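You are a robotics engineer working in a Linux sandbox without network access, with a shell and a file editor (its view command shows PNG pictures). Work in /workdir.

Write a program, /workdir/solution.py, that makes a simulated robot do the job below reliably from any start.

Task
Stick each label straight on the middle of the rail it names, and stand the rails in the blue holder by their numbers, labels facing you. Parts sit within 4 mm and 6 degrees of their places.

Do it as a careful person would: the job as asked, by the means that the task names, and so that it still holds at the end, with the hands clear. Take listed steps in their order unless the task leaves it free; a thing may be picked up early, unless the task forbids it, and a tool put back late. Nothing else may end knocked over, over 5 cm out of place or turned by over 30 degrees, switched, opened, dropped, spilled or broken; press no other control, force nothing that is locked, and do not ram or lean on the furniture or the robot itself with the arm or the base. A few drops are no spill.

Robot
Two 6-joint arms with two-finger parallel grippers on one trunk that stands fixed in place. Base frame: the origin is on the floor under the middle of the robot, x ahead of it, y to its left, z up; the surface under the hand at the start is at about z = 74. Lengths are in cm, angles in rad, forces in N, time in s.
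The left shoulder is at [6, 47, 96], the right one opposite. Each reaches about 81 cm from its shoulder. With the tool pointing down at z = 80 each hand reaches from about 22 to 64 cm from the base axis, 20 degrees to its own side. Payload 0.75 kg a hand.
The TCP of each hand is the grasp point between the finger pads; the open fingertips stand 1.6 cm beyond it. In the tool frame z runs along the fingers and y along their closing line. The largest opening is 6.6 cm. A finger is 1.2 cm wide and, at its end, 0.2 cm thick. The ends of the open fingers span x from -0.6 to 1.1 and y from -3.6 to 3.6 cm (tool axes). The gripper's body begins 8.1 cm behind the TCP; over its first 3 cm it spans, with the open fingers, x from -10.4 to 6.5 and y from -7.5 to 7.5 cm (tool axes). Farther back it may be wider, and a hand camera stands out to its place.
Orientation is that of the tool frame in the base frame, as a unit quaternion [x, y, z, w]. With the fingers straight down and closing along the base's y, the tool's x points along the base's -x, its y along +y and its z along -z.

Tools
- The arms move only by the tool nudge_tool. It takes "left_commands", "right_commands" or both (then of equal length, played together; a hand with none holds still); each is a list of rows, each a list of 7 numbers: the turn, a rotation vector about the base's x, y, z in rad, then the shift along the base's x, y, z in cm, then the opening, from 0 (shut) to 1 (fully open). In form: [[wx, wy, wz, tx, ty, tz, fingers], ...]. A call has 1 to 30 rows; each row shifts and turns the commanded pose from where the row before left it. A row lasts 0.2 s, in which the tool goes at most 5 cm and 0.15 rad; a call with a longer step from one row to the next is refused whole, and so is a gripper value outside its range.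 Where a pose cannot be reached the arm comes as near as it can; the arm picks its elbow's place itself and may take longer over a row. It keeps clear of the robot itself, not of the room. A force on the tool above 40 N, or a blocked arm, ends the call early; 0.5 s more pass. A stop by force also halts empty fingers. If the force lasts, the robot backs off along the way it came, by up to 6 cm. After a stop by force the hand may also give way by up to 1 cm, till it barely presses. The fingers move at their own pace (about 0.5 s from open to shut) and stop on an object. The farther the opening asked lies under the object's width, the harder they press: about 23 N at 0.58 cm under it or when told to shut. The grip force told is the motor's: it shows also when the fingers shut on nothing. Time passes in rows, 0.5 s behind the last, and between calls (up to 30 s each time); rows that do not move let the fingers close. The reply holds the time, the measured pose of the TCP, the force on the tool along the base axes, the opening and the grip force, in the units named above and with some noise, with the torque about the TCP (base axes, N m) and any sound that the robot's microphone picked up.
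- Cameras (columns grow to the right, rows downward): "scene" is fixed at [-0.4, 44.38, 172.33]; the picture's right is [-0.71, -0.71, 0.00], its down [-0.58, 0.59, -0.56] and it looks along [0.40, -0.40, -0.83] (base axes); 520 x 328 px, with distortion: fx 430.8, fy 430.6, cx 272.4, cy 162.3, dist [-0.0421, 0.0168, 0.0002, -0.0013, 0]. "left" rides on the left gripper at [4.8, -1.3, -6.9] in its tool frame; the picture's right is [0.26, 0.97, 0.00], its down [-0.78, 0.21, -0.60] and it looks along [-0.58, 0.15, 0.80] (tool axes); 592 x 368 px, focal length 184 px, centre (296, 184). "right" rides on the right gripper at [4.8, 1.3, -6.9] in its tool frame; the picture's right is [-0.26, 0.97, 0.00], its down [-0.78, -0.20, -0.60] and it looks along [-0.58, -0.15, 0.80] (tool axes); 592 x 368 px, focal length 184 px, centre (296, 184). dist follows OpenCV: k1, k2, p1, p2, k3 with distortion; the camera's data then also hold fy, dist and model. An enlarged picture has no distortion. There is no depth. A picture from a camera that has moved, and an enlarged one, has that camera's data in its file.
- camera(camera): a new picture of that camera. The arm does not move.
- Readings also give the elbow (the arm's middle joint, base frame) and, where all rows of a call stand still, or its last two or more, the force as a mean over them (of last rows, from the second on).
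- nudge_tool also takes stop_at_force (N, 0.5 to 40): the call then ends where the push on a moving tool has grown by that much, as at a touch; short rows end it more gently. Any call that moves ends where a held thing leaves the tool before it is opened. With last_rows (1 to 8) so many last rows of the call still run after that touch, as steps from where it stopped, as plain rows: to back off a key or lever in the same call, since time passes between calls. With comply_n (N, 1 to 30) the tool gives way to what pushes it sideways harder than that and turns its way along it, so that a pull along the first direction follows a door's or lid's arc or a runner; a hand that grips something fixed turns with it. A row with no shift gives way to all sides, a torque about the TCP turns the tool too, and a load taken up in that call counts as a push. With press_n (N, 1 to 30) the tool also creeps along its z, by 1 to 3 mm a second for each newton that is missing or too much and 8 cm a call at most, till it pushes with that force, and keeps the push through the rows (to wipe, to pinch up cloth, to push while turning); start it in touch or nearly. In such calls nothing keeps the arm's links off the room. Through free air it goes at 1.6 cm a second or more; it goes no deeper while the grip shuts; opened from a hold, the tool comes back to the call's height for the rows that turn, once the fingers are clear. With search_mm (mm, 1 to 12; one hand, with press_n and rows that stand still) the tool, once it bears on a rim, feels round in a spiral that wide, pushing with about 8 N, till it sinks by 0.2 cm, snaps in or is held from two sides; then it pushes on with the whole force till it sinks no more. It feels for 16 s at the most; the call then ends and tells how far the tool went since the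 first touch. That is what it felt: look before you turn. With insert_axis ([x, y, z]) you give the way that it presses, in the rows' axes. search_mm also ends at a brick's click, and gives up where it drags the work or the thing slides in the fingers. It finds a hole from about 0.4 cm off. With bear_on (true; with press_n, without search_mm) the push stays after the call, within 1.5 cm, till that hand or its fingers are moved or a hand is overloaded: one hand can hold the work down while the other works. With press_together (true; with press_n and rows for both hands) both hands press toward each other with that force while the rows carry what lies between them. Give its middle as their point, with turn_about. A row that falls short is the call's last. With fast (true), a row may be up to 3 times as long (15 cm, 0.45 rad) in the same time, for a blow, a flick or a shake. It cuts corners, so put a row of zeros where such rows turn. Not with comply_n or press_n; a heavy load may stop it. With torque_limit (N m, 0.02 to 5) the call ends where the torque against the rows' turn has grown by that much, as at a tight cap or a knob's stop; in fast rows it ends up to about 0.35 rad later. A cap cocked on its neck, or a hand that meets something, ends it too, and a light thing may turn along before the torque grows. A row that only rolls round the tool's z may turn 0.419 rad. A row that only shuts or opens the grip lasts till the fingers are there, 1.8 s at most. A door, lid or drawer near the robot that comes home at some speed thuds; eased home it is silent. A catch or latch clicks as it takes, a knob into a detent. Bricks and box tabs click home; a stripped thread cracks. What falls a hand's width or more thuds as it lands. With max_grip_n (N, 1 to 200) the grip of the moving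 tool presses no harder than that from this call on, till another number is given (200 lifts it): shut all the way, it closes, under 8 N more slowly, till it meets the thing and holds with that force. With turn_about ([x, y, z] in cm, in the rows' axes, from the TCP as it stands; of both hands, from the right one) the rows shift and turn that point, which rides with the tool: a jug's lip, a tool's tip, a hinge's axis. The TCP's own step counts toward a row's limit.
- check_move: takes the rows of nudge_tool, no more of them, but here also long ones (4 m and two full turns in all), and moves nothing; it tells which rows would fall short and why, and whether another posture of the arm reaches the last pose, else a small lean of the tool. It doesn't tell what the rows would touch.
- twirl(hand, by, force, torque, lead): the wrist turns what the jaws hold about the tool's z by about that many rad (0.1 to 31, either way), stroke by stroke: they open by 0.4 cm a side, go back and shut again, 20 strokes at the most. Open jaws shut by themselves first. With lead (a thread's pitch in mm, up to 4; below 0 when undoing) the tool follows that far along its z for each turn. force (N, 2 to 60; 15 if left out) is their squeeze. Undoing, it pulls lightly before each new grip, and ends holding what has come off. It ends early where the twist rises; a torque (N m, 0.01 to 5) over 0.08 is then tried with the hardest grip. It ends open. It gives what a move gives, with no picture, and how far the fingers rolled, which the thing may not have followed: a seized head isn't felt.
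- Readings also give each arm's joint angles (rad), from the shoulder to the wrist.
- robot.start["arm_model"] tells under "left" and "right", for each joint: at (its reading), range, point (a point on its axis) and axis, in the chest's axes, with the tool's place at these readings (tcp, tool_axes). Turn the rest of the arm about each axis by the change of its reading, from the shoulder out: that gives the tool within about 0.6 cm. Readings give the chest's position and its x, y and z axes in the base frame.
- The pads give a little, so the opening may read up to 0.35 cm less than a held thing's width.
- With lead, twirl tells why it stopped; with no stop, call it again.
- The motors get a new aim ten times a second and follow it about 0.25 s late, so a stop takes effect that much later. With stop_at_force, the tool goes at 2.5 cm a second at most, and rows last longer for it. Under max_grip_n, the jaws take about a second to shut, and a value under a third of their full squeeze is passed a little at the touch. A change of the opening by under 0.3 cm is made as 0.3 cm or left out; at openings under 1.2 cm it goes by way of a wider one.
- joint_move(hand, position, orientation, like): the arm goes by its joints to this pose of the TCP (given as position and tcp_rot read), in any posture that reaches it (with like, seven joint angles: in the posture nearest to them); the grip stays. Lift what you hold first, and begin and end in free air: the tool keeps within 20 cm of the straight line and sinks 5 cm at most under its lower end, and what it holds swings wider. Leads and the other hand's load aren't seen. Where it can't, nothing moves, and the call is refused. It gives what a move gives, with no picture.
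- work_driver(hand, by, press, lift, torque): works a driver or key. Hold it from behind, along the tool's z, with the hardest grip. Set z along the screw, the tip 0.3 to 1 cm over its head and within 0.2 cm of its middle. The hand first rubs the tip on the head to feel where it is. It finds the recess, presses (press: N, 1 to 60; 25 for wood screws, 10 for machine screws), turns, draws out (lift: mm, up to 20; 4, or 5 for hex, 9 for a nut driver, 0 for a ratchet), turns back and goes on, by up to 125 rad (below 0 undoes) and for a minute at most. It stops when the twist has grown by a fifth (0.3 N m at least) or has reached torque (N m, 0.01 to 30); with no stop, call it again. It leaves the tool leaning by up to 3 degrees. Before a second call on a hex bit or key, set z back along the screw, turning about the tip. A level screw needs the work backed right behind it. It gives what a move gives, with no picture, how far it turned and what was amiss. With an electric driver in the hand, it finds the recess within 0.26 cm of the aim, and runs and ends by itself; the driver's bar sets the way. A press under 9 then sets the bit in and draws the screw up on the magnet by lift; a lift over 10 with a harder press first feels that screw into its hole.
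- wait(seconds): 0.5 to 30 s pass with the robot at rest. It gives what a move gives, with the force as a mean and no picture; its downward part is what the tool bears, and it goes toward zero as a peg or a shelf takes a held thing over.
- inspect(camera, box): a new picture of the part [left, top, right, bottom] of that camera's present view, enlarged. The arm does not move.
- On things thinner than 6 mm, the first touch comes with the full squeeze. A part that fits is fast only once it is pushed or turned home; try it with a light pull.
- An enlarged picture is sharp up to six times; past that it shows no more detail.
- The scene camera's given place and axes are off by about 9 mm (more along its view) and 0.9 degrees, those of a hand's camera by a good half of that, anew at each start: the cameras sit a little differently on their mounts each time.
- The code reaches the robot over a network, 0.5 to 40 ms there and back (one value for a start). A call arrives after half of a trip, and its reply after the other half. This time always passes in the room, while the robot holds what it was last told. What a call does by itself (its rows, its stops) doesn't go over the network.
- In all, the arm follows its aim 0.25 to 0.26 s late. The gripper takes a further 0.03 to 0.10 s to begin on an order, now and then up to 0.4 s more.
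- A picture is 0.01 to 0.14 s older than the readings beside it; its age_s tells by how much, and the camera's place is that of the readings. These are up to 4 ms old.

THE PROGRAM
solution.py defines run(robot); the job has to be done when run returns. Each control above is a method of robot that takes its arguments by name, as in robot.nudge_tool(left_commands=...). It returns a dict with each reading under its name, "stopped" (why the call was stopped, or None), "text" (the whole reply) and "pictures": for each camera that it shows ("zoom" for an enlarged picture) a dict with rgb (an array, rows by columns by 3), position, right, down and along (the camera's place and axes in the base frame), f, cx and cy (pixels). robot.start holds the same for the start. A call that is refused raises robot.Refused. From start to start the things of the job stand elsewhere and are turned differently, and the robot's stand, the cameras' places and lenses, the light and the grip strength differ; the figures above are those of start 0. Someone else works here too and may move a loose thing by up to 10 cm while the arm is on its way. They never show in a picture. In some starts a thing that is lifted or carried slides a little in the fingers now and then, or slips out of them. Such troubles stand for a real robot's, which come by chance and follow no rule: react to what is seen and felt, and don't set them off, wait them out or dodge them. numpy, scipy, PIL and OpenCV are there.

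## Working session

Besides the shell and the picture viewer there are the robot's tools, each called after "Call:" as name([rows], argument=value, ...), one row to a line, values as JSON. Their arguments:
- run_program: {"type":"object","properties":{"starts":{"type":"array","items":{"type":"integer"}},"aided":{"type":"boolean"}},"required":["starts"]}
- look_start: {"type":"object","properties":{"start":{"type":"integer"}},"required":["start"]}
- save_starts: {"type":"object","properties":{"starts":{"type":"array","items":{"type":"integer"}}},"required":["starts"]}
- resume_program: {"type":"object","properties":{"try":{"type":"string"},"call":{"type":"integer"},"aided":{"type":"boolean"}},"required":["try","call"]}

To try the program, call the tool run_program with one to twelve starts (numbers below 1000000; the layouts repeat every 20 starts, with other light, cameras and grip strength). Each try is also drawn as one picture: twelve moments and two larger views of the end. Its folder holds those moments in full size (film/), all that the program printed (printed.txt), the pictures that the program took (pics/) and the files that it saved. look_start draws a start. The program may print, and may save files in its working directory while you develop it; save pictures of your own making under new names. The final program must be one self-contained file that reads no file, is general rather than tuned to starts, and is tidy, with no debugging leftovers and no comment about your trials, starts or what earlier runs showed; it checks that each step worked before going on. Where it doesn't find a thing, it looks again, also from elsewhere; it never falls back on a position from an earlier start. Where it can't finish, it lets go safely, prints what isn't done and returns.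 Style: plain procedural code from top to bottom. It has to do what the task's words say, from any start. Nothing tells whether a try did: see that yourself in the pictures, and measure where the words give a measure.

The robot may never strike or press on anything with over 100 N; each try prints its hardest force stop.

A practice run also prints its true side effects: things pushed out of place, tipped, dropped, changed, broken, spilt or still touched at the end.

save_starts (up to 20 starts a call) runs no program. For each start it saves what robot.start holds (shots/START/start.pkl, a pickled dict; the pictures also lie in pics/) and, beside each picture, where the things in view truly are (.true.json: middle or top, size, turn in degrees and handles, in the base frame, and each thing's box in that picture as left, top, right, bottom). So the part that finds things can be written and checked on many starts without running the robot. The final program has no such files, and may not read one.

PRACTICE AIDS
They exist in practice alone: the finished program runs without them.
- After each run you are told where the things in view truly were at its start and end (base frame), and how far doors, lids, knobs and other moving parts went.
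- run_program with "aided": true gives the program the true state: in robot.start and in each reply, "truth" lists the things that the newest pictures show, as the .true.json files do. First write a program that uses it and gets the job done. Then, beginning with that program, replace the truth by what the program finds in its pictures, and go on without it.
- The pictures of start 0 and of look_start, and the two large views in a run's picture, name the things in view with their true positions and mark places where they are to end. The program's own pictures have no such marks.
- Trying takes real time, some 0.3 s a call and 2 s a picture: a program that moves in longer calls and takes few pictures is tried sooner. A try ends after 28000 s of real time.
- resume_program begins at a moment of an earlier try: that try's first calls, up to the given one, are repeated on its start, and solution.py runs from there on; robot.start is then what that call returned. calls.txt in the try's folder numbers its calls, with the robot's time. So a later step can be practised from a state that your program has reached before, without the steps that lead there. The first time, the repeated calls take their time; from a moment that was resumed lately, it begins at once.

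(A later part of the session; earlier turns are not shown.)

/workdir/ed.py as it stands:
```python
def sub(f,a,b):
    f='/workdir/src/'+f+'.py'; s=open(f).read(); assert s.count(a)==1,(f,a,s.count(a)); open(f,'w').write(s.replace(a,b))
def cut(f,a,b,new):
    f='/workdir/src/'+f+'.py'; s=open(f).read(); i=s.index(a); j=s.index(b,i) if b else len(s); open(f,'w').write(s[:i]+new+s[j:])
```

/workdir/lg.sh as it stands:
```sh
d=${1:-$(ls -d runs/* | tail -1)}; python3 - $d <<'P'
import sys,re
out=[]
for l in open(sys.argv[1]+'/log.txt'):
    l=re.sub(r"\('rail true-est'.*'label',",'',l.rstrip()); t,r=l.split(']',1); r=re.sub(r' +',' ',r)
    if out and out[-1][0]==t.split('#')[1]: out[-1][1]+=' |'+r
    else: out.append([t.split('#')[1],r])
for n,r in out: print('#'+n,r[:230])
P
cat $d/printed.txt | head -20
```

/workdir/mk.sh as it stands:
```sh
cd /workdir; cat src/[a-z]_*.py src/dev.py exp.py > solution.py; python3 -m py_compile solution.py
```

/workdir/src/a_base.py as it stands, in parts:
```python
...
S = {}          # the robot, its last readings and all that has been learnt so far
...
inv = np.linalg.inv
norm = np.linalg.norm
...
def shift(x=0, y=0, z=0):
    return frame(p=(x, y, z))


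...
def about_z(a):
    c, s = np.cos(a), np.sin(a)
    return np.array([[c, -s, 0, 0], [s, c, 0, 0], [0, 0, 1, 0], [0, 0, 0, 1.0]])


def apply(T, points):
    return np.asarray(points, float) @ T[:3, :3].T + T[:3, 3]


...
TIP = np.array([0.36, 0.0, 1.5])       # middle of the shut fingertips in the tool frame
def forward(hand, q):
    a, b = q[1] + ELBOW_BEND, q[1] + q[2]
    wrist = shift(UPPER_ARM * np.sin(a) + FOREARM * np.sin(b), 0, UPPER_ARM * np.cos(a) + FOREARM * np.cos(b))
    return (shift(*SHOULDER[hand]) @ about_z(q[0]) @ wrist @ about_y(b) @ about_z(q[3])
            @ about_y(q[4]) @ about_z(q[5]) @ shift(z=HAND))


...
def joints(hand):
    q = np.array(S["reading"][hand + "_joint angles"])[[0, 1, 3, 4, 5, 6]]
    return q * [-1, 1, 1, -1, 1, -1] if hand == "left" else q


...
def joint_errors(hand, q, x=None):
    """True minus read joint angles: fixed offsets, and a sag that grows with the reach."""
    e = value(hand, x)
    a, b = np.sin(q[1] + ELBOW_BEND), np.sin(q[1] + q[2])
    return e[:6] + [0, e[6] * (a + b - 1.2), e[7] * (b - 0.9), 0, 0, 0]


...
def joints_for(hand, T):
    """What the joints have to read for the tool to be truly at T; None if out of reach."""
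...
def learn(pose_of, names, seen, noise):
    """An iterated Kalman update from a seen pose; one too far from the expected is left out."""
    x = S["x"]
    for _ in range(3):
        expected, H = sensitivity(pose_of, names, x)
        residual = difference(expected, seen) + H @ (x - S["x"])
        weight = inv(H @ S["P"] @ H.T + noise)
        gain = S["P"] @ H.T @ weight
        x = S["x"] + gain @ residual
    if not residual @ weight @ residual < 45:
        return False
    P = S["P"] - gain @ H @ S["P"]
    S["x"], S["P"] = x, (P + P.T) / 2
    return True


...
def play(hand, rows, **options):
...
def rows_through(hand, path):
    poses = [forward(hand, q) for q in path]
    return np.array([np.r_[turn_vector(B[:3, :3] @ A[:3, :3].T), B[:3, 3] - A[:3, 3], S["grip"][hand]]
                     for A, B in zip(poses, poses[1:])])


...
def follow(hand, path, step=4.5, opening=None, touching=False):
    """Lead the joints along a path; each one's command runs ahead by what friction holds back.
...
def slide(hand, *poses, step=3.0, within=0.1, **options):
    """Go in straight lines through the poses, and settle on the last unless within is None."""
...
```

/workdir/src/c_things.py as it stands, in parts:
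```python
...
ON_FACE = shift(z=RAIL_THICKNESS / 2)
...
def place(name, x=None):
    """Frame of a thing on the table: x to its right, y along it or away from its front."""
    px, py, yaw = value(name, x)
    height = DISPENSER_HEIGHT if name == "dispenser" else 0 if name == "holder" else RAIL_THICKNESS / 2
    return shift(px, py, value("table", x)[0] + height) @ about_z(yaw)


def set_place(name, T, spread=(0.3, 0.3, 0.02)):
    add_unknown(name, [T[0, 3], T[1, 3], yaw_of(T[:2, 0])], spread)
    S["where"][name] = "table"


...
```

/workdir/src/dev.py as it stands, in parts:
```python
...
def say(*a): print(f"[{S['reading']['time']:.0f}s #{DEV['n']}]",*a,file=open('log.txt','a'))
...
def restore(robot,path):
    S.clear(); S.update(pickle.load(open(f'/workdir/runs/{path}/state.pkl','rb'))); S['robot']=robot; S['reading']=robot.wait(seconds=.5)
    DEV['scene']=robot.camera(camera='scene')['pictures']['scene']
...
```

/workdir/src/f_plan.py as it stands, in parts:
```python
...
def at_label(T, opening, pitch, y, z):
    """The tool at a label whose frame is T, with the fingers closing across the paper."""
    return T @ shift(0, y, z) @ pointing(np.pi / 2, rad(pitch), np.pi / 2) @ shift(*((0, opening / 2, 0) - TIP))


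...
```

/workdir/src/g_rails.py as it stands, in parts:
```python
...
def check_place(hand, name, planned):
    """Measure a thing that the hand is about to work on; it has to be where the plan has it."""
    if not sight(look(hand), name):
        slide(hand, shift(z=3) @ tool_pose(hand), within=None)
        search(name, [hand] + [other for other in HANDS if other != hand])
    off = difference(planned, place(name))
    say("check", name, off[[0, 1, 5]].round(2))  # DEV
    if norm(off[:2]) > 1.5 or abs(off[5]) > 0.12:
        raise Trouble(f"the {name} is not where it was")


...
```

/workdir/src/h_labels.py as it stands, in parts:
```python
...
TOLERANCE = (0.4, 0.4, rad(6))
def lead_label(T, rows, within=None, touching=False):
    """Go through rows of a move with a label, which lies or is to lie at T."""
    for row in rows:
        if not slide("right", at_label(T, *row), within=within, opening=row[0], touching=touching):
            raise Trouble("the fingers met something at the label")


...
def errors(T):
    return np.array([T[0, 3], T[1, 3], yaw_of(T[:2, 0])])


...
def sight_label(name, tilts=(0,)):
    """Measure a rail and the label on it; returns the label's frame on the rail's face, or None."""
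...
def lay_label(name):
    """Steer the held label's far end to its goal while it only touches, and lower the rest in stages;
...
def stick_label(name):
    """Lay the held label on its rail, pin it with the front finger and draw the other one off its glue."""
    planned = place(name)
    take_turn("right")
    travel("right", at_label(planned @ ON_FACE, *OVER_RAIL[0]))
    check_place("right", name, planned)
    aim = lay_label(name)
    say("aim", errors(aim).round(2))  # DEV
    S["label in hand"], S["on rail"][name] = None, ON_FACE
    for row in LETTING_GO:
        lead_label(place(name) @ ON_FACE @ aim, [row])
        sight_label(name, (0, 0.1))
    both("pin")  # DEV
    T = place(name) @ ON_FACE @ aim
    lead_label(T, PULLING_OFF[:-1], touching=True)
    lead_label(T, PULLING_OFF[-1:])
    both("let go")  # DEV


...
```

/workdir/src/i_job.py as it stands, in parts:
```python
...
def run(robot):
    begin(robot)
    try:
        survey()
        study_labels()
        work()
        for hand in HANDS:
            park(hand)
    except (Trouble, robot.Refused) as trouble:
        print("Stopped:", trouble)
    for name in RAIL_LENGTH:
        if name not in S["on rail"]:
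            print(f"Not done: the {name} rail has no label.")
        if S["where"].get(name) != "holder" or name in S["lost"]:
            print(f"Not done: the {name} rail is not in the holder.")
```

View /workdir/v/m2.png

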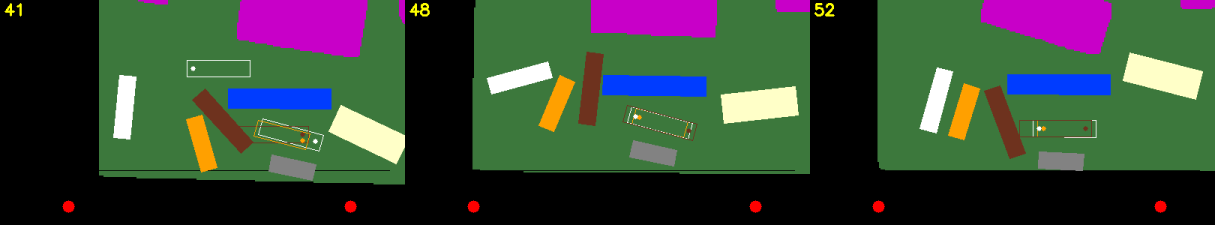

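```bash
cd /workdir && python3 - <<'E'
from ed import *
sub('h_labels','''        lead_label(place(name) @ ON_FACE @ aim, [row])
        sight_label(name, (0, 0.1))
''','''        for _ in range(3):
            lead_label(place(name) @ ON_FACE @ aim, [row])
            seen = sight_label(name, (0, 0.1))
            if seen is None or errors(seen)[1] > -0.22 or aim[1, 3] > laid[1, 3] + 0.7:
                break
            aim = shift(y=-errors(seen)[1]) @ aim
''')
sub('h_labels','    aim = lay_label(name)\n','    aim = laid = lay_label(name)\n')
sub('g_rails','if norm(off[:2]) > 1.5 or abs(off[5]) > 0.12:','if S["where"][name] != "table" or norm(off[:2]) > 1.5 or abs(off[5]) > 0.12:')
sub('i_job','''            print(f"Not done: the {name} rail has no label.")
''','''            print(f"Not done: the {name} rail has no label.")
        elif (abs(errors(S["on rail"][name])) > TOLERANCE).any():
            print(f"Not done: the label is not true on the middle of the {name} rail.")
''')
E
cat > sm.py <<'E'
import sys,re,glob
pat=sys.argv[1] if len(sys.argv)>1 else sorted(glob.glob('runs/*'))[-1][5:8]
for d in sorted(glob.glob(f'runs/{pat}*')):
    try: L=open(d+'/log.txt').read().split('\n')
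    except: print(d,'no log'); continue
    out=[]; stage=None; seq=[]; n=0
    for l in L:
        if not l: continue
        t,r=l.split(']',1); r=r.strip(); k=t.split('#')[1]
        if r.startswith('pick'): seq=[]; stage='pick'; n=0
        if r.startswith('match') and stage:
            v=re.findall(r'-?\d+\.?\d*',r); n+=1
            if stage=='go': seq.append(v[1])
            else: last=v[1]
        if r.startswith('aim'): stage='go'; seq=[f'n{n-1}',last]
        if r.startswith('LABEL'): out.append(' '.join(seq[:-2])+' => '+re.sub(r'\s+',' ',r[6:])); stage=None
        if r.startswith('SETBACK'): out.append(f'#{k} '+r)
        if r.startswith('truth'): out[-1]+=' '+r
        if r.startswith('held rail not'): out.append(f'#{k} unmeasured')
    print(d[5:],' | '.join(out))
E
python3 sm.py; bash mk.sh
```

```text
035_start40 n4 -0.03 -0.02 0.01 -0.04 => grey [-0.09 -0.04 -0. ] | n4 0.01 -0. -0.01 -0.03 => oak [-0.07 -0.02 -0. ] | n3 0.13 0.15 0.1 0.08 => white [-0.04 0.08 -0.01] | n4 -0.04 0.01 -0.01 -0.08 => walnut [-0.14 -0.03 0.01]
035_start41 n3 0.11 -0.05 -0.12 -0.36 => grey [-0.17 -0.47 -0.01] | n6 0.09 0.08 0.05 0.01 => oak [0.06 0.01 0. ] | #81 SETBACK the white is not where it was truth [[38.8, 30.5, 74.9], 79.0, 0] | n11 -0. 0.02 -0. -0. => white [-0.08 -0.03 -0.01] | n6 0.23 0.2 0.16 0.06 => walnut [-0.03 0.1 -0.01]
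```

Call:
run_program(starts=[42,43,44,45,46,47,48,49], aided=true)

```text
start 42: the program ran to its end; ended at 860 s after 757 calls; force stops 0; side effects: none; picture: runs/036_start42/film.png
truly, at the start (base frame, cm): walnut rail middle [41.0, -0.6, 74.9], turned 93.0 degrees; walnut rail label middle [46.7, -60.6, 81.6], turned -82.0 degrees; white rail middle [43.7, 20.8, 74.9], turned -125.0 degrees; white rail label middle [45.0, -48.8, 81.6], turned -82.0 degrees; oak rail middle [36.8, 8.1, 74.9], turned -89.0 degrees; oak rail label middle [47.5, -66.6, 81.6], turned -82.0 degrees; grey rail middle [29.0, -24.1, 74.9], turned -93.0 degrees; grey rail label middle [45.8, -54.7, 81.6], turned -82.0 degrees
truly, at the end (base frame, cm): walnut rail middle [47.0, -12.3, 86.8], turned 90.0 degrees; walnut rail label middle [46.1, -12.3, 86.8], turned -90.0 degrees; white rail middle [47.1, -19.4, 85.3], turned 90.0 degrees; white rail label middle [46.2, -19.3, 85.2], turned -90.0 degrees; oak rail middle [47.0, -26.7, 83.8], turned -90.0 degrees; oak rail label middle [46.1, -26.7, 83.7], turned -90.0 degrees; grey rail middle [47.0, -33.9, 82.3], turned -90.0 degrees; grey rail label middle [46.1, -33.9, 82.4], turned -90.0 degrees; part label dispenser middle [50.3, -57.1, 77.7], turned -82.0 degrees
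Setback: the oak rail is not in the fingers
Setback: the walnut label stayed on the dispenser

start 43: the program ran to its end; ended at 983 s after 862 calls; force stops 1, the hardest at 40 N; side effects: none; picture: runs/036_start43/film.png
truly, at the start (base frame, cm): walnut rail middle [43.4, -1.5, 74.9], turned -97.0 degrees; walnut rail label middle [35.6, -46.2, 81.6], turned -67.0 degrees; white rail middle [51.2, 17.5, 74.9], turned -88.0 degrees; white rail label middle [31.0, -35.1, 81.6], turned -67.0 degrees; oak rail middle [38.2, 8.6, 74.9], turned -89.0 degrees; oak rail label middle [37.9, -51.8, 81.6], turned -67.0 degrees; grey rail middle [36.5, -17.1, 74.9], turned 59.0 degrees; grey rail label middle [33.3, -40.7, 81.6], turned -67.0 degrees; part label dispenser middle [38.3, -41.9, 77.7], turned -67.0 degrees
truly, at the end (base frame, cm): walnut rail middle [52.0, -12.3, 86.8], turned -90.0 degrees; walnut rail label middle [51.1, -12.2, 86.7], turned -90.0 degrees; white rail middle [52.0, -19.4, 85.3], turned -89.0 degrees; white rail label middle [51.1, -19.5, 85.7], turned -89.0 degrees; oak rail middle [52.0, -26.6, 83.8], turned -90.0 degrees; oak rail label middle [51.1, -26.6, 83.9], turned -90.0 degrees; grey rail middle [52.0, -33.9, 82.3], turned 90.0 degrees; grey rail label middle [51.1, -33.9, 82.4], turned -90.0 degrees; part label dispenser middle [38.3, -41.9, 77.7], turned -67.0 degrees

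start 44: the program ran to its end; ended at 1566 s after 694 calls; force stops 0; side effects: lb label grey is still touched; picture: runs/036_start44/film.png
truly, at the start (base frame, cm): walnut rail middle [30.3, 8.8, 74.9], turned -97.0 degrees; walnut rail label middle [30.9, -50.4, 81.6], turned -96.0 degrees; white rail middle [34.3, 30.3, 74.9], turned -111.0 degrees; white rail label middle [32.2, -38.5, 81.6], turned -96.0 degrees; oak rail middle [31.5, 18.7, 74.9], turned -83.0 degrees; oak rail label middle [30.2, -56.4, 81.6], turned -96.0 degrees; grey rail middle [25.9, -14.2, 74.9], turned -102.0 degrees; grey rail label middle [31.5, -44.4, 81.6], turned -96.0 degrees; labelling leaflet middle [66.7, -17.1, 87.3], turned -91.0 degrees
truly, at the end (base frame, cm): walnut rail middle [30.3, 8.8, 74.9], turned -97.0 degrees; walnut rail label middle [30.9, -50.4, 81.5], turned -96.0 degrees; white rail middle [34.3, 30.3, 74.9], turned -111.0 degrees; white rail label middle [32.2, -38.5, 81.5], turned -96.0 degrees; oak rail middle [31.5, 18.7, 74.9], turned -83.0 degrees; oak rail label middle [30.2, -56.4, 81.6], turned -96.0 degrees; grey rail middle [32.2, -44.6, 82.5], turned -10.0 degrees; grey rail label middle [33.2, -47.2, 102.1], turned 0.0 degrees; part label dispenser middle [35.3, -47.9, 77.7], turned -96.0 degrees
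Setback: the right arm can't reach
Setback: can't find the grey
Setback: can't find the grey
Setback: can't find the grey
Setback: can't find the grey
Setback: can't find the grey
Setback: can't find the grey
Setback: can't find the grey
Setback: can't find the grey
Not done: the grey rail has no label.
Not done: the grey rail is not in the holder.
Not done: the oak rail has no label.
Not done: the oak rail is not in the holder.
Not done: the white rail has no label.
Not done: the white rail is not in the holder.
Not done: the walnut rail has no label.
Not done: the walnut rail is not in the holder.

start 45: the program ran to its end; ended at 825 s after 666 calls; force stops 0; side effects: none; picture: runs/036_start45/film.png
truly, at the start (base frame, cm): walnut rail middle [29.4, 9.4, 74.9], turned -88.0 degrees; walnut rail label middle [29.8, -47.3, 81.6], turned -83.0 degrees; white rail middle [42.6, 31.5, 74.9], turned -116.0 degrees; white rail label middle [28.5, -35.3, 81.6], turned -83.0 degrees; oak rail middle [23.7, 17.0, 74.9], turned -91.0 degrees; oak rail label middle [30.5, -53.2, 81.6], turned -83.0 degrees; grey rail middle [26.9, -15.8, 74.9], turned -60.0 degrees; grey rail label middle [29.1, -41.3, 81.6], turned -83.0 degrees; labelling leaflet middle [65.6, -10.5, 87.3], turned -80.0 degrees; part label dispenser middle [33.6, -43.8, 77.7], turned -83.0 degrees
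truly, at the end (base frame, cm): walnut rail middle [42.1, -2.3, 86.8], turned 90.0 degrees; walnut rail label middle [41.2, -2.1, 86.7], turned -90.0 degrees; white rail middle [42.0, -9.4, 85.3], turned -89.0 degrees; white rail label middle [41.1, -9.5, 85.2], turned -89.0 degrees; oak rail middle [42.0, -16.7, 83.8], turned -90.0 degrees; oak rail label middle [41.1, -17.0, 84.1], turned -90.0 degrees; grey rail middle [42.0, -23.9, 82.3], turned -90.0 degrees; grey rail label middle [41.1, -23.9, 82.5], turned -90.0 degrees; part label dispenser middle [33.4, -43.9, 77.7], turned -84.0 degrees

start 46: the program ran to its end; ended at 822 s after 690 calls; force stops 0; side effects: none; picture: runs/036_start46/film.png
truly, at the start (base frame, cm): walnut rail middle [36.2, 4.9, 74.9], turned -90.0 degrees; walnut rail label middle [29.7, -52.8, 81.6], turned -85.0 degrees; white rail middle [36.4, 28.5, 74.9], turned -61.0 degrees; white rail label middle [28.6, -40.8, 81.6], turned -85.0 degrees; oak rail middle [37.9, 14.4, 74.9], turned -82.0 degrees; oak rail label middle [30.2, -58.8, 81.6], turned -85.0 degrees; grey rail middle [29.2, -8.7, 74.9], turned -91.0 degrees; grey rail label middle [29.1, -46.8, 81.6], turned -85.0 degrees
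truly, at the end (base frame, cm): walnut rail middle [42.1, -7.3, 86.8], turned -90.0 degrees; walnut rail label middle [41.1, -7.2, 86.8], turned -90.0 degrees; white rail middle [42.0, -14.4, 85.3], turned 91.0 degrees; white rail label middle [41.1, -14.5, 85.2], turned -89.0 degrees; oak rail middle [42.1, -21.6, 83.8], turned -90.0 degrees; oak rail label middle [41.1, -21.5, 83.8], turned -90.0 degrees; grey rail middle [42.0, -28.8, 82.3], turned -90.0 degrees; grey rail label middle [41.1, -28.7, 82.2], turned -90.0 degrees; part label dispenser middle [33.3, -49.4, 77.7], turned -85.0 degrees

start 47: the program did not end by itself; ended at 660 s after 673 calls; force stops 0; side effects: lb white is still touched; picture: runs/036_start47/film.png
truly, at the start (base frame, cm): walnut rail middle [42.7, -1.3, 74.9], turned -82.0 degrees; walnut rail label middle [47.3, -62.8, 81.6], turned -87.0 degrees; white rail middle [39.6, 23.9, 74.9], turned 5.0 degrees; white rail label middle [46.7, -50.8, 81.6], turned -87.0 degrees; oak rail middle [43.0, 7.5, 74.9], turned -90.0 degrees; oak rail label middle [47.7, -68.8, 81.6], turned -87.0 degrees; grey rail middle [32.5, -22.0, 74.9], turned 27.0 degrees; grey rail label middle [47.0, -56.8, 81.6], turned -87.0 degrees; labelling leaflet middle [76.1, -23.6, 87.3], turned -75.0 degrees
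truly, at the end (base frame, cm): walnut rail middle [42.7, -1.3, 74.9], turned -82.0 degrees; walnut rail label middle [47.2, -62.8, 81.5], turned -87.0 degrees; white rail middle [39.7, 23.9, 74.9], turned 4.0 degrees; white rail label middle [46.6, -50.8, 81.5], turned -87.0 degrees; oak rail middle [52.0, -26.6, 83.8], turned 90.0 degrees; oak rail label middle [51.1, -26.7, 83.9], turned -90.0 degrees; grey rail middle [36.4, -21.9, 74.9], turned 2.0 degrees; grey rail label middle [36.6, -21.9, 75.8], turned -177.0 degrees; part label dispenser middle [51.2, -59.6, 77.7], turned -87.0 degrees
Setback: the grey rail won't go into its pocket
Setback: the grey rail won't go into its pocket
Setback: the grey rail won't go into its pocket

start 48: the program ran to its end; ended at 747 s after 623 calls; force stops 0; side effects: none; picture: runs/036_start48/film.png
truly, at the start (base frame, cm): walnut rail middle [42.6, 8.3, 74.9], turned -90.0 degrees; walnut rail label middle [37.1, -51.6, 81.6], turned -83.0 degrees; white rail middle [45.6, 32.9, 74.9], turned 18.0 degrees; white rail label middle [35.7, -39.7, 81.6], turned -83.0 degrees; oak rail middle [39.8, 15.9, 74.9], turned -88.0 degrees; oak rail label middle [37.8, -57.6, 81.6], turned -83.0 degrees; grey rail middle [29.9, -17.4, 74.9], turned 168.0 degrees; grey rail label middle [36.4, -45.6, 81.6], turned -83.0 degrees; labelling leaflet middle [73.3, -12.8, 87.3], turned -92.0 degrees
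truly, at the end (base frame, cm): walnut rail middle [46.9, -2.1, 86.8], turned -90.0 degrees; walnut rail label middle [46.0, -2.1, 86.8], turned -90.0 degrees; white rail middle [47.0, -9.5, 85.3], turned 90.0 degrees; white rail label middle [46.0, -9.4, 85.4], turned -90.0 degrees; oak rail middle [47.0, -16.7, 83.8], turned -90.0 degrees; oak rail label middle [46.1, -16.8, 83.8], turned -90.0 degrees; grey rail middle [47.0, -23.9, 82.3], turned -90.0 degrees; grey rail label middle [46.1, -23.7, 82.0], turned -90.0 degrees; part label dispenser middle [40.9, -48.1, 77.7], turned -83.0 degrees

start 49: the program ran to its end; ended at 293 s after 184 calls; force stops 0; side effects: lb label grey is still touched; picture: runs/036_start49/film.png
truly, at the start (base frame, cm): walnut rail middle [35.6, -5.7, 74.9], turned -87.0 degrees; walnut rail label middle [26.9, -59.0, 81.6], turned -107.0 degrees; white rail middle [47.4, 16.5, 74.9], turned 110.0 degrees; white rail label middle [30.4, -47.5, 81.6], turned -107.0 degrees; oak rail middle [31.7, 4.2, 74.9], turned -79.0 degrees; oak rail label middle [25.1, -64.7, 81.6], turned -107.0 degrees; grey rail middle [27.6, -31.6, 74.9], turned -37.0 degrees; grey rail label middle [28.6, -53.3, 81.6], turned -107.0 degrees; part label dispenser middle [31.7, -57.3, 77.7], turned -107.0 degrees; labelling leaflet middle [69.0, -22.5, 87.3], turned -94.0 degrees
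truly, at the end (base frame, cm): walnut rail middle [35.6, -5.7, 74.9], turned -87.0 degrees; walnut rail label middle [26.9, -59.0, 81.5], turned -107.0 degrees; white rail middle [47.4, 16.5, 74.9], turned 110.0 degrees; white rail label middle [30.4, -47.5, 81.5], turned -107.0 degrees; oak rail middle [31.7, 4.2, 74.9], turned -79.0 degrees; oak rail label middle [25.1, -64.7, 81.5], turned -107.0 degrees; grey rail middle [32.7, -28.1, 75.3], turned -33.0 degrees; grey rail label middle [31.9, -47.4, 102.7], turned -1.0 degrees; part label dispenser middle [31.7, -57.3, 77.7], turned -107.0 degrees
Setback: the grey is not where it was
Setback: no way to handle the grey rail where it lies
Setback: no way to handle the grey rail where it lies
Setback: no way to handle the grey rail where it lies
Setback: no way to handle the grey rail where it lies
Setback: no way to handle the grey rail where it lies
Setback: no way to handle the grey rail where it lies
Setback: no way to handle the grey rail where it lies
Setback: no way to handle the grey rail where it lies
Not done: the grey rail has no label.
Not done: the grey rail is not in the holder.
Not done: the oak rail has no label.
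Not done: the oak rail is not in the holder.
Not done: the white rail has no label.
Not done: the white rail is not in the holder.
Not done: the walnut rail has no label.
Not done: the walnut rail is not in the holder.
```

```bash
cd /workdir; python3 sm.py 036 | cut -c1-900; for s in 44 49; do bash lg.sh runs/036_start$s | head -14 | cut -c1-250; done; cat runs/036_start47/printed.txt; tail -3 runs/036_start47/calls.txt | cut -c1-300; ls runs/036_start47 | grep -v jpg
```

```text
036_start42 n4 0.28 0.15 0.02 0.11 => grey [-0.08 0.11 -0.01] | n4 -0.13 -0.16 -0.19 -0.11 => oak [ 0.04 -0.13 0. ] | #71 SETBACK the oak rail is not in the fingers truth [[35.4, -23.2, 74.9], -160.0, 0] | n14 -0.1 -0.1 -0.13 -0.14 => white [-0.13 -0.16 0. ] | #134 SETBACK the walnut label stayed on the dispenser truth [[32.8, -24.1, 74.9], 1.0, 0] | n6 0.04 0.03 0.07 -0.04 => walnut [-0.12 -0.07 0.01]
036_start43 n4 -0. 0.08 0.23 0.18 => grey [ 0.05 0.1 -0.01] | n14 1.59 -0.03 -0.06 0.14 => oak [-0.02 0.02 -0.02] | n6 -0.03 0.39 0.48 0.44 => white [ 0.08 0.38 -0.01] | n7 -0.09 -0.12 -0.15 -0.16 => walnut [-0.14 -0.15 -0. ]
036_start44 #46 SETBACK the right arm can't reach truth [[30.7, -8.7, 74.9], -179.0, 0] | #73 SETBACK can't find the grey truth [[32.2, -44.6, 82.5], -10.0, 0] | #100 SETBACK can't find the grey truth [[32.2, -44.6, 82.5], -10.0, 0] | #127 SETBACK can't find the grey truth [[32.2, -44.6, 82.5], -10.0, 0] | #154 SETBACK can't find the grey truth [[32.2, -44.6, 82.5], -10.0, 0] | #181 SETBACK can't find the grey truth [[32.2, -44.6, 82.5], -10.0, 0] | #208 SETBACK can't find the grey truth [[32.2, -44.6, 82.5], -10.0, 0] | #235 SETBACK can't find the grey truth [[32.2, -44.6, 82.5], -10.0, 0] | #262 SETBACK can't find the grey truth [[32.2, -44.6, 82.5], -10.0, 0]
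036_start45 n4 0.2 0.2 0.37 0.27 => grey [-0. 0.18 -0.03] | n4 0.05 0.13 0.33 0.4 => oak [0.23 0.32 0.03] | n6 -0.17 -0.1 -0.09 -0.11 => white [ 0.07 -0.14 0.03] | n3 -0.1 -0.07 -0.08 -0.12 => walnut [-0.2 -0.08 -0.01]
036_start46 n6 -0.05 -0.06 -0.06 -0.16 => grey [-0.02 -0.1 -0.02] | n3 0.03 -0. -0.02 -0.02 => oak [-0.09 -0.04 -0.01] | n4 0.03 -0.06 -0.1 -0.09 => white [ 0.03 -0.11 0.01] | n7 0.11 0.11 0.07 0.02 => walnut [-0.08 0.03 -0.01]
036_start47 #25 unmeasured | n13 0.18 0.15 -0.15 -0.11 => grey [-0.2 0.07 0. ] | #72 SETBACK the grey rail won't go into its pocket truth [[52.6, -33.5, 86.3], 90.0, 92] | #99 SETBACK the grey rail won't go into its pocket truth [[52.4, -33.7, 86.3], 90.0, 91] | #126 SETBACK the grey rail won't go into its pocket truth [[52.6, -33.6, 86.3], 90.0, 91] | n5 0.04 0.09 0.09 0.04 => oak [ 0.13 0.04 -0. ]
036_start48 n3 -0.1 -0.17 -0.21 0.43 => grey [-0.14 -0.26 0. ] | n3 0.11 0.13 0.07 0. => oak [ 0.1 0.01 -0.02] | n5 0.16 0.16 0.16 => white [-0.09 0.11 -0.01] | n4 0.19 0.09 0.05 => walnut [0.06 0.05 0. ]
036_start49 #52 SETBACK the grey is not where it was truth [[32.7, -28.1, 75.3], -33.0, 4] | #52 SETBACK no way to handle the grey rail where it lies truth [[32.7, -28.1, 75.3], -33.0, 4] | #52 SETBACK no way to handle the grey rail where it lies truth [[32.7, -28.1, 75.3], -33.0, 4] | #52 SETBACK no way to handle the grey rail where it lies truth [[32.7, -28.1, 75.3], -33.0, 4] | #52 SETBACK no way to handle the grey rail where it lies truth [[32.7, -28.1, 75.3], -33.0, 4] | #52 SETBACK no way to handle the grey rail where it lies truth [[32.7, -28.1, 75.3], -33.0, 4] | #52 SETBACK no way to handle the grey rail where it lies truth [[32.7, -28.1, 75.3], -33.0, 4] | #52 SETBACK no way to handle the grey rail where it lies truth [[32.7,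 -28.1, 75.3], -33.0, 4] | #52 SETBACK no way to handle the grey rail where it lies truth [[32.7, -28.1, 75.3], -33.0, 4]
#21  [[0.7, 1.2, 0.1, 1.1], [0.2, 3.8, 2.1, 2.1], [1.9, 2.8, 3.4, 0.4], [2.6, 0.2, 2.5, 1.9]] [[-0.3, -0.8, -0.6, -0.0], [0.2, 0.2, -0.4, -2.5], [-2.6, -1.3, -0.6, -0.0], [-0.5, -0.9, -1.7, -0.4]] {'white': 2, 'grey': 4, 'walnut': 1, 
#22  check grey [-0.03 -0.02 0. ]
#23  check grey [ 0.05 -0.08 0. ] | shut [ 24.94 -13.97 75.9 ] [0.1, -0.5, 3.3] gap 5.42 28.7
#24  slip [ 0.01 0.19 0.16 -0. 0. -0. ]
#25  slip [ 0.01 0.24 0.18 -0. 0. 0. ]
#27  check grey [ 0.04 -0.11 -0. ] | short {70: 0} | pick grey 70
#28  check dispenser [ 0.01 -0.04 -0. ]
#29  check dispenser [ 0.01 0.04 -0. ]
#30  match grey [1.47 1.52] [-1.3 0. ] 0.34
#31  check grey [-0.05 -0.08 0. ]
#32  check grey [ 0.03 -0.04 -0. ]
#33  match grey [0.14 0.19] [-0.3 15.9] 0.98 | tip [ 0.05 -1.2 2.3 ] [0.2, 0.8, 2.4])
#34  match grey [0.02 0.11] [-0.4 15.6] 0.98 | tip [-0.08 -1.32 2.31] [0.0, 0.6, 2.4])
#35  match grey [0.34 0.15] [-0.7 5. ] 0.98 | tip [ 0.2 -1.5 1.29] [0.0, 0.5, 2.0])
#21  [[1.3, 2.4, 0.3, 2.1], [0.1, 3.9, 2.1, 2.1], [1.9, 2.8, 3.4, 0.4], [2.7, 0.2, 2.6, 1.9]] [[-0.7, -1.6, -1.2, -0.0], [0.1, 0.2, -0.3, -2.4], [-2.5, -1.3, -0.6, 0.1], [-0.6, -0.8, -1.5, -0.4]] {'white': 2, 'grey': 4, 'walnut': 1, '
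#23  check grey [ 0.05 -0.01 -0.01]
#24  check grey [0.03 0.31 0. ] | shut [ 27.44 -31.44 75.99] [-2.5, -1.5, 5.9] gap 5.43 33.7
#25  slip [-0. -0. 0.1 0. -0. -0. ]
#26  slip [ 0. -0.05 0.09 0. -0. 0. ]
#28  check grey [ 0.14 0.12 -0. ] | short {70: 0} | pick grey 70
#29  check dispenser [-0. 0. -0.]
#30  check dispenser [0. 0.06 0. ]
#31  match grey [1.47 0.82] [-9.8 0. ] 0.23
#32  check grey [-0.05 -0.1 0. ]
#33  check grey [ 0. 0.02 -0. ]
#34  match grey [ 0.03 -0.19] [-0.2 22.5] 0.94 | tip [ 0.01 -1.14 2.26] [0.09, 0.44, 2.6])
#35  match grey [-0. 0.12] [-0.2 21.2] 0.94 | tip [-0.04 -0.9 2.21] [0.03, 0.63, 2.6])
#36  match grey [0.01 0.12] [-0.2 6. ] 0.98 | tip [ 0.01 -1.1 1.41] [0.06, 0.54, 2.2])
Setback: the grey rail won't go into its pocket
Setback: the grey rail won't go into its pocket
Setback: the grey rail won't go into its pocket
671 657.4 s camera
672 658.1 s nudge_tool
673 659.6 s nudge_tool
calls.txt
film
film.png
log.txt
m1.png
m2.png
m3.png
pics
printed.txt
solution.py
```

View /workdir/runs/036_start44/film.png

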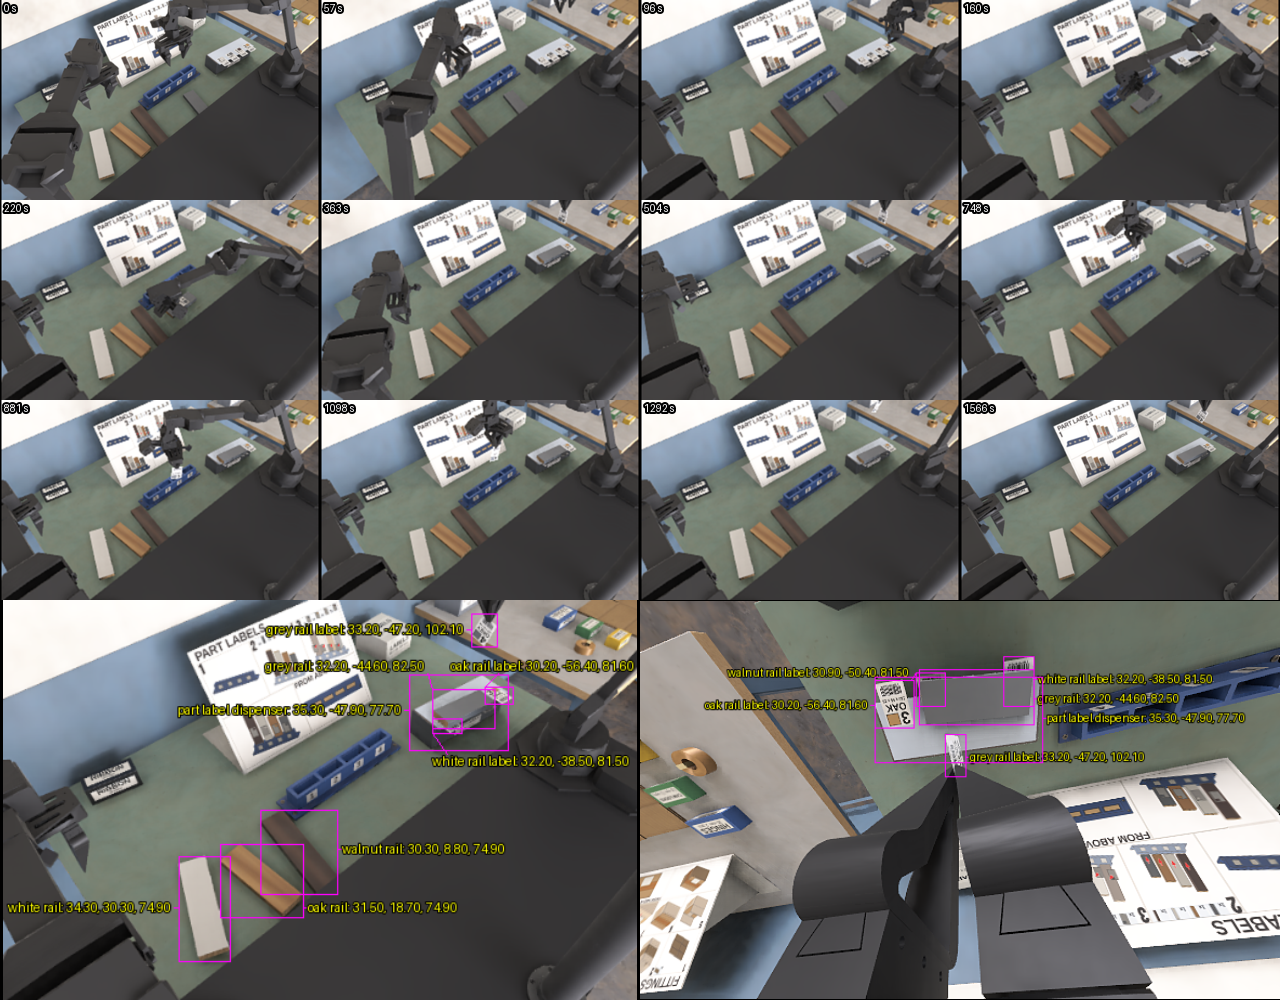

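```bash
cd /workdir && for s in 44 49; do bash lg.sh runs/036_start$s | sed -n '12,32p' | grep -v "^Setb"| cut -c1-200; echo; done; bash lg.sh runs/036_start43 | grep -n "match" | sed -n '11,45p' | cut -c1-200
```

```text
#33  match grey [0.14 0.19] [-0.3 15.9] 0.98 | tip [ 0.05 -1.2 2.3 ] [0.2, 0.8, 2.4])
#34  match grey [0.02 0.11] [-0.4 15.6] 0.98 | tip [-0.08 -1.32 2.31] [0.0, 0.6, 2.4])
#35  match grey [0.34 0.15] [-0.7 5. ] 0.98 | tip [ 0.2 -1.5 1.29] [0.0, 0.5, 2.0])
#36  match grey [0.02 0.17] [-0.1 16.7] 0.98 | tip [-0.13 -1.2 2.33] [-0.19, 0.6, 2.5])
#37  tip [-0.05 -1.63 1.34] [-0.4, 0.11, 2.0])
#38  check grey [ 0.57 -1.1 -0.01]
#39  match grey [0.01 0.21] [-0.2 14.4] 0.98 | tip [-0.12 -1.23 2.33] [0.0, 0.6, 2.4])
#40  match grey [0.35 0.34] [-0.3 5. ] 0.98 | tip [ 0.3 -1.39 1.32] [0.11, 0.7, 1.9])
#41  match grey [0.06 0.33] [-0.3 4.3] 0.98 | tip [-0.1 -1.01 2.27] [0.01, 0.9, 2.4])
#42  tip [-0.04 -1.32 2.27] [0.22, 1.9, 2.4])
#43  check grey [-0.26 -1.16 -0. ]
#44  match grey [-0.09 0.25] [ 0.5 13.5] 0.98 | tip [-0.17 -1.26 2.21] [-0.19, 0.5, 2.5])
#45  match grey [-0.01 0.08] [-0.1 12.4] 0.98 | tip [-0.16 -1.41 2.24] [-0.09, 0.6, 2.3])
#46  match grey [0.05 0.27] [-0.3 4.2] 0.98 | tip [-0.1 -1.5 1.39] [0.01, 0.6, 1.9]) | SETBACK the right arm can't reach | reading None [6.59, 0.02] | truth [[30.7, -8.7, 74.9], -179.0, 0]
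#73  SETBACK can't find the grey | reading None [6.59, 0.02] | truth [[32.2, -44.6, 82.5], -10.0, 0]
#100  SETBACK can't find the grey | reading None [6.59, 0.02] | truth [[32.2, -44.6, 82.5], -10.0, 0]
#127  SETBACK can't find the grey | reading None [6.59, 0.02] | truth [[32.2, -44.6, 82.5], -10.0, 0]
#154  SETBACK can't find the grey | reading None [6.59, 0.0] | truth [[32.2, -44.6, 82.5], -10.0, 0]
#181  SETBACK can't find the grey | reading None [6.59, 0.02] | truth [[32.2, -44.6, 82.5], -10.0, 0]
#208  SETBACK can't find the grey | reading None [6.59, 0.02] | truth [[32.2, -44.6, 82.5], -10.0, 0]
#235  SETBACK can't find the grey | reading None [6.59, 0.02] | truth [[32.2, -44.6, 82.5], -10.0, 0]

#34  match grey [ 0.03 -0.19] [-0.2 22.5] 0.94 | tip [ 0.01 -1.14 2.26] [0.09, 0.44, 2.6])
#35  match grey [-0. 0.12] [-0.2 21.2] 0.94 | tip [-0.04 -0.9 2.21] [0.03, 0.63, 2.6])
#36  match grey [0.01 0.12] [-0.2 6. ] 0.98 | tip [ 0.01 -1.1 1.41] [0.06, 0.54, 2.2])
#37  tip [ 0.02 -1.45 0.49] [0.11, 0.34, 1.7])
#52  check grey [-2.81 0.72 -0.33] | SETBACK the grey is not where it was | reading None [6.6, 0.03] | truth [[32.7, -28.1, 75.3], -33.0, 4] | SETBACK no way to handle the grey rail where it lies | re
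Not done: the grey rail has no label.
Not done: the grey rail is not in the holder.
Not done: the oak rail has no label.
Not done: the oak rail is not in the holder.
Not done: the white rail has no label.
Not done: the white rail is not in the holder.
Not done: the walnut rail has no label.

38:#61  match oak [1.47 1.4 ] [5. 0.] 0.14
41:#64  match oak [-0.53 1.3 ] [ 3. 14.5] 0.43 | tip [ 0.05 -1.25 2.17] [-0.02, 0.36, 2.6])
43:#66  match oak [-0.51 1.54] [ 3.1 13.3] 0.39 | tip [-0.01 -1.11 2.32] [-0.02, 0.36, 2.6])
45:#68  match oak [-0.64 1.62] [ 2.1 10.1] 0.42 | tip [-0.13 -1.16 2.29] [-0.16, 0.32, 2.6])
47:#70  match oak [-0.87 1.34] [ 2.6 14.3] 0.43 | tip [ 0.02 -1.15 2.29] [-0.02, 0.36, 2.6])
49:#72  match oak [-0.78 1.33] [ 2.3 15.2] 0.41 | tip [ 0.1 -1.18 2.23] [-0.07, 0.27, 2.6])
51:#74  match oak [-0.83 1.47] [ 2.8 16.2] 0.44 | tip [ 0.12 -1.08 2.27] [0.03, 0.45, 2.6])
53:#76  match oak [-0.84 1.55] [ 2.6 13. ] 0.42 | tip [ 0.05 -1.05 2.31] [-0.06, 0.5, 2.6])
55:#78  match oak [-0.87 1.63] [ 2.3 10.2] 0.44 | tip [-0.05 -1.11 2.36] [-0.11, 0.41, 2.6])
57:#80  match oak [-0.85 1.56] [ 2.6 13.1] 0.43 | tip [ 0.03 -1.1 2.23] [0.03, 0.45, 2.6])
59:#82  match oak [-0.86 1.39] [ 2.7 11.8] 0.43 | tip [ 0.05 -1.17 2.39] [-0.11, 0.41, 2.7])
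61:#84  match oak [-0.61 1.55] [ 2.4 12.4] 0.42 | tip [-0.05 -1.11 2.31] [-0.11, 0.41, 2.6])
63:#86  match oak [-0.82 1.6 ] [ 2.5 11.3] 0.43 | tip [-0.01 -1.14 2.21] [0.03, 0.45, 2.6])
65:#88  match oak [-0.64 1.34] [ 2.7 15.2] 0.44 | tip [ 0. -1.24 2.26] [-0.07, 0.27, 2.6])
67:#90  match oak [-0.81 1.59] [ 2.7 14.6] 0.41 | tip [-0.03 -1.04 2.29] [-0.02, 0.36, 2.6]) | aim [0. 0. 0.]
68:#91  match oak [-0.05 -0.03] [ 0.5 -0.7] 0.96 | tip [-0.22 -1.85 0.01] [-0.04, 0.14, 1.6])
69:#92  match oak [-0.06 -0.06] [0.3 0.4] 0.95 | tip [-0.15 -2.65 -0.02] [-0.09, 0.05, 1.5])
70:#93  match oak [-0. 0.14] [-1. 3.3] 0.94 | tip [-0.14 -2.92 0.57] [-0.09, 0.05, 0.9])
71:#94  match oak [0.07 0.12] [-0.3 0. ] 0.9 | tip [-0.14 -4.67 2.9 ] [-0.09, 0.05, 0.9])
72:#95  match oak [0.03 0.02] [-1. 0.] 0.88 | tip [-0.06 -3.32 4.06] [0.0, 0.0, 0.9]) | LABEL oak [-0.02 0.02 -0.02] | TRUE label on rail [0. 0. 0.9] -1.0 0 [75.8, 75.9] rail [33.9, -14.6, 74.9] 120.0
90:#116  match white [0.97 0.37] [-11.6 0. ] 0.2
93:#119  match white [ 0.21 -0.06] [-1.6 22.8] 0.89 | tip [-0. -1.02 2.27] [0.21, 0.37, 2.6])
94:#120  match white [ 0.2 -0.12] [-1.3 8.5] 0.94 | tip [ 0.06 -1.32 1.41] [0.26, 0.17, 2.2])
95:#121  match white [ 0.23 -0.35] [-0.9 -0.3] 0.96 | tip [ 0.05 -1.76 0.42] [0.22, -0.04, 1.7])
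96:#122  match white [0.08 0.13] [-1.6 24. ] 0.9 | tip [-0.13 -0.84 2.37] [0.01, 0.73, 2.6])
97:#123  match white [ 0.1 -0.05] [-1.3 5.1] 0.95 | tip [-0.13 -1.38 1.36] [0.02, 0.32, 2.1])
98:#124  match white [ 0.1 -0.03] [-0.8 0.2] 0.95 | tip [-0.12 -1.5 0.51] [0.14, 0.24, 1.7]) | aim [0. 0. 0.]
99:#125  match white [0.14 0.39] [-1. 5.1] 0.95 | tip [ 0.07 -2.42 0.1 ] [0.09, 0.44, 1.2])
100:#126  match white [0.13 0.48] [-1.2 6.1] 0.96 | tip [ 0.09 -2.52 -0.01] [0.02, 0.32, 1.0])
101:#127  match white [0.11 0.44] [-1.2 2.8] 0.91 | tip [ 0.05 -3.08 0.58] [0.12, 0.34, 0.9])
102:#128  match white [0.2 0.64] [-1.2 0. ] 0.92 | tip [-0.09 -4.56 2.96] [0.09, 0.44, 0.9])
103:#129  match white [0.11 0.38] [-0.6 0. ] 0.95 | tip [ 0.17 -3.03 4.14] [0.09, 0.44, 0.9]) | LABEL white [ 0.08 0.38 -0.01] | TRUE label on rail [0.1 0.44 0.9 ] -1.0 0 [75.8, 75.9] rail [30.3, -17.
126:#152  match walnut [1.25 0.41] [-15.4 0. ] 0.16
129:#155  match walnut [-0. 0.57] [ 0. 10.9] 0.98 | tip [-0. -1.08 2.19] [-0.06, 1.02, 2.3])
130:#156  match walnut [0.03 0.08] [ 0.1 13.9] 0.98 | tip [ 0.05 -1.58 2.34] [-0.03, 0.51, 2.4])
```

```bash
cd /workdir && head -c 600 an19.py; echo; for k in 20 21 22 23 24 25 26; do echo "== $k"; head -3 an$k.py | cut -c1-160; done; grep -n "" runs/036_start44/calls.txt | sed -n '60,140p' | awk '{printf "%s %s %s; ",$1,$2,$4}' | sed 's/[0-9]*://g'
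```

```text
from an16 import *
from collections import Counter
for n,name,done in ((0,'oak',['grey']),(0,'walnut',['grey','oak','white']),(6,'walnut',['grey','oak','white']),(13,'walnut',['grey','oak','white']),(11,'white',['grey','oak'])):
    loadsv(20+n)
    for d in done: S['where'][d]='holder'
    gs=end_grasps(name); P=free_places(name); print(n,name,[(h,round(np.degrees(np.arcsin(-G[2,2])))) for h,G in gs],len(P),'ways',len(ways_to_lift(name,place(name))))
    P=[T for T in P if T[0,3]<value('holder')[0] and -45<T[1,3]<15]
    L=Counter();St=Counter();B=Counter();A=Counter()
    for T in P[::3]:
  
== 20
from an16 import *
from collections import Counter
def why(hand,poses,obst,op,load=None):
== 21
from an20 import *
def parts(hand,q,obstacles,opening):
    q = q + joint_errors(hand, q)
== 22
from off import *
PRINT = np.dstack(np.meshgrid(np.arange(-1.85, 1.9, 0.1), np.arange(0.05, 2.9, 0.1), 0.0)).reshape(29,38,3) if 0 else np.array([(x, y, 0) for y in np.arange(2.8
def shades(view, points):
== 23
from an22 import *
V=load('028_start23'); S['where']={k:'table' for k in S['where']}; S['on rail']={}
ims=[]
== 24
from off import *
import re
def setx(v): S['x']=v['x'].copy(); S['index']=v['index']
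== 25
from off import *
V=load('028_start21')
def setx(v): S['x']=v['x'].copy(); S['index']=v['index']
== 26
from off import *
import re
load('028_start21'); S['x'][S['index']['right']]=0
60 107.6 camera; 61 108.5 nudge_tool; 62 109.2 nudge_tool; 63 109.2 camera; 64 110.0 nudge_tool; 65 111.5 nudge_tool; 66 113.2 nudge_tool; 67 113.2 camera; 68 117.1 nudge_tool; 69 117.1 camera; 70 118.1 nudge_tool; 71 119.0 nudge_tool; 72 119.9 nudge_tool; 73 120.8 nudge_tool; 74 120.9 camera; 75 121.8 nudge_tool; 76 124.4 nudge_tool; 77 124.4 camera; 78 125.5 check_move; 79 126.4 nudge_tool; 80 132.2 nudge_tool; 81 132.9 nudge_tool; 82 132.9 camera; 83 133.9 nudge_tool; 84 134.7 nudge_tool; 85 134.7 camera; 86 135.5 nudge_tool; 87 136.2 nudge_tool; 88 137.0 nudge_tool; 89 137.7 nudge_tool; 90 138.5 nudge_tool; 91 139.2 nudge_tool; 92 140.0 nudge_tool; 93 142.2 nudge_tool; 94 142.9 nudge_tool; 95 143.8 nudge_tool; 96 144.5 nudge_tool; 97 145.2 nudge_tool; 98 146.7 nudge_tool; 99 146.8 camera; 100 153.7 nudge_tool; 101 159.6 nudge_tool; 102 160.4 nudge_tool; 103 161.1 nudge_tool; 104 161.1 camera; 105 162.2 nudge_tool; 106 163.0 nudge_tool; 107 163.7 nudge_tool; 108 164.4 nudge_tool; 109 164.4 camera; 110 165.4 nudge_tool; 111 166.1 nudge_tool; 112 166.9 nudge_tool; 113 167.6 nudge_tool; 114 167.6 camera; 115 169.2 wait; 116 169.9 nudge_tool; 117 169.9 camera; 118 171.4 wait; 119 172.2 nudge_tool; 120 173.0 nudge_tool; 121 173.7 nudge_tool; 122 174.4 nudge_tool; 123 174.4 camera; 124 175.9 wait; 125 176.7 nudge_tool; 126 177.4 nudge_tool; 127 178.2 nudge_tool; 128 178.2 camera; 129 179.8 wait; 130 180.5 nudge_tool; 131 181.2 nudge_tool; 132 182.0 nudge_tool; 133 182.0 camera; 134 183.6 wait; 135 184.3 nudge_tool; 136 185.2 nudge_tool; 137 186.0 nudge_tool; 138 186.7 nudge_tool; 139 186.7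 camera; 140 187.8 nudge_tool; 
```

```bash
cd /workdir && cp exp.py exp_job.py && cat > exp.py <<'E'
def run(robot):
    restore(robot,'036_start44'); h='right'
    set_place('grey',shift(30,-9,75.1)@about_z(np.pi))
    T=place('grey')@ON_FACE@shift(z=4)
    P=lambda s: joints_for(h,at_label(T,0,50,-1.15-0.3*s,2.3-s))
    slide(h,at_label(T,0,50,-0.5,4.3))
    out=[]
    for name,step,nrows,n in (('a',.15,1,14),('b',.3,1,7),('c',.3,4,7),('d',1,1,3),('e',1,8,3)):
        for rep in range(2):
            follow(h,[P(-1.5)]); follow(h,[P(-.7)])
            cmd=joints(h)+S['lead'][h]; s=-.7; rec=[(s,cmd.copy(),joints(h))]
            for k in range(n):
                d=P(s+step)-P(s); s+=step
                play(h,rows_through(h,np.linspace(cmd,cmd+d,nrows+1))); cmd=cmd+d; rec.append((s,cmd.copy(),joints(h)))
            S['reading']=robot.wait(seconds=2); rec.append((s,cmd.copy(),joints(h)))
            S['lead'][h]=cmd-joints(h)
            out.append((name,rec))
            for s,c,q in rec:
                e=apply(inv(T)@forward(h,q+joint_errors(h,q)),TIP)-apply(inv(T),apply(forward(h,P(s)+joint_errors(h,P(s))),TIP))
                say(name,round(s,2),((c-q)*1000).round().astype(int),e.round(2))
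    say('dir',((P(1)-P(0))*1000).round(1))
E
bash mk.sh
```

```text
(no output)
```

Call:
resume_program(try="036_start44", call=104, aided=true)

```text
start 44: the program ran to its end; ended at 272 s after 103 calls; force stops 0; side effects: lb label grey is still touched; picture: runs/037_start44/film.png
truly, at the start (base frame, cm): walnut rail middle [30.3, 8.8, 74.9], turned -97.0 degrees; walnut rail label middle [30.9, -50.4, 81.6], turned -96.0 degrees; white rail middle [34.3, 30.3, 74.9], turned -111.0 degrees; white rail label middle [32.2, -38.5, 81.6], turned -96.0 degrees; oak rail middle [31.5, 18.7, 74.9], turned -83.0 degrees; oak rail label middle [30.2, -56.4, 81.6], turned -96.0 degrees; grey rail middle [25.9, -14.2, 74.9], turned -102.0 degrees; grey rail label middle [31.5, -44.4, 81.6], turned -96.0 degrees; labelling leaflet middle [66.7, -17.1, 87.3], turned -91.0 degrees
truly, at the end (base frame, cm): walnut rail middle [30.3, 8.8, 74.9], turned -97.0 degrees; walnut rail label middle [30.9, -50.4, 81.6], turned -96.0 degrees; white rail middle [34.3, 30.3, 74.9], turned -111.0 degrees; white rail label middle [32.2, -38.5, 81.6], turned -96.0 degrees; oak rail middle [31.5, 18.7, 74.9], turned -83.0 degrees; oak rail label middle [30.2, -56.4, 81.6], turned -96.0 degrees; grey rail middle [30.4, -12.1, 74.9], turned -180.0 degrees; grey rail label middle [30.6, -8.4, 78.7], turned -180.0 degrees; labelling leaflet middle [66.7, -17.1, 87.3], turned -91.0 degrees; part label dispenser middle [35.3, -47.9, 77.7], turned -96.0 degrees
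```

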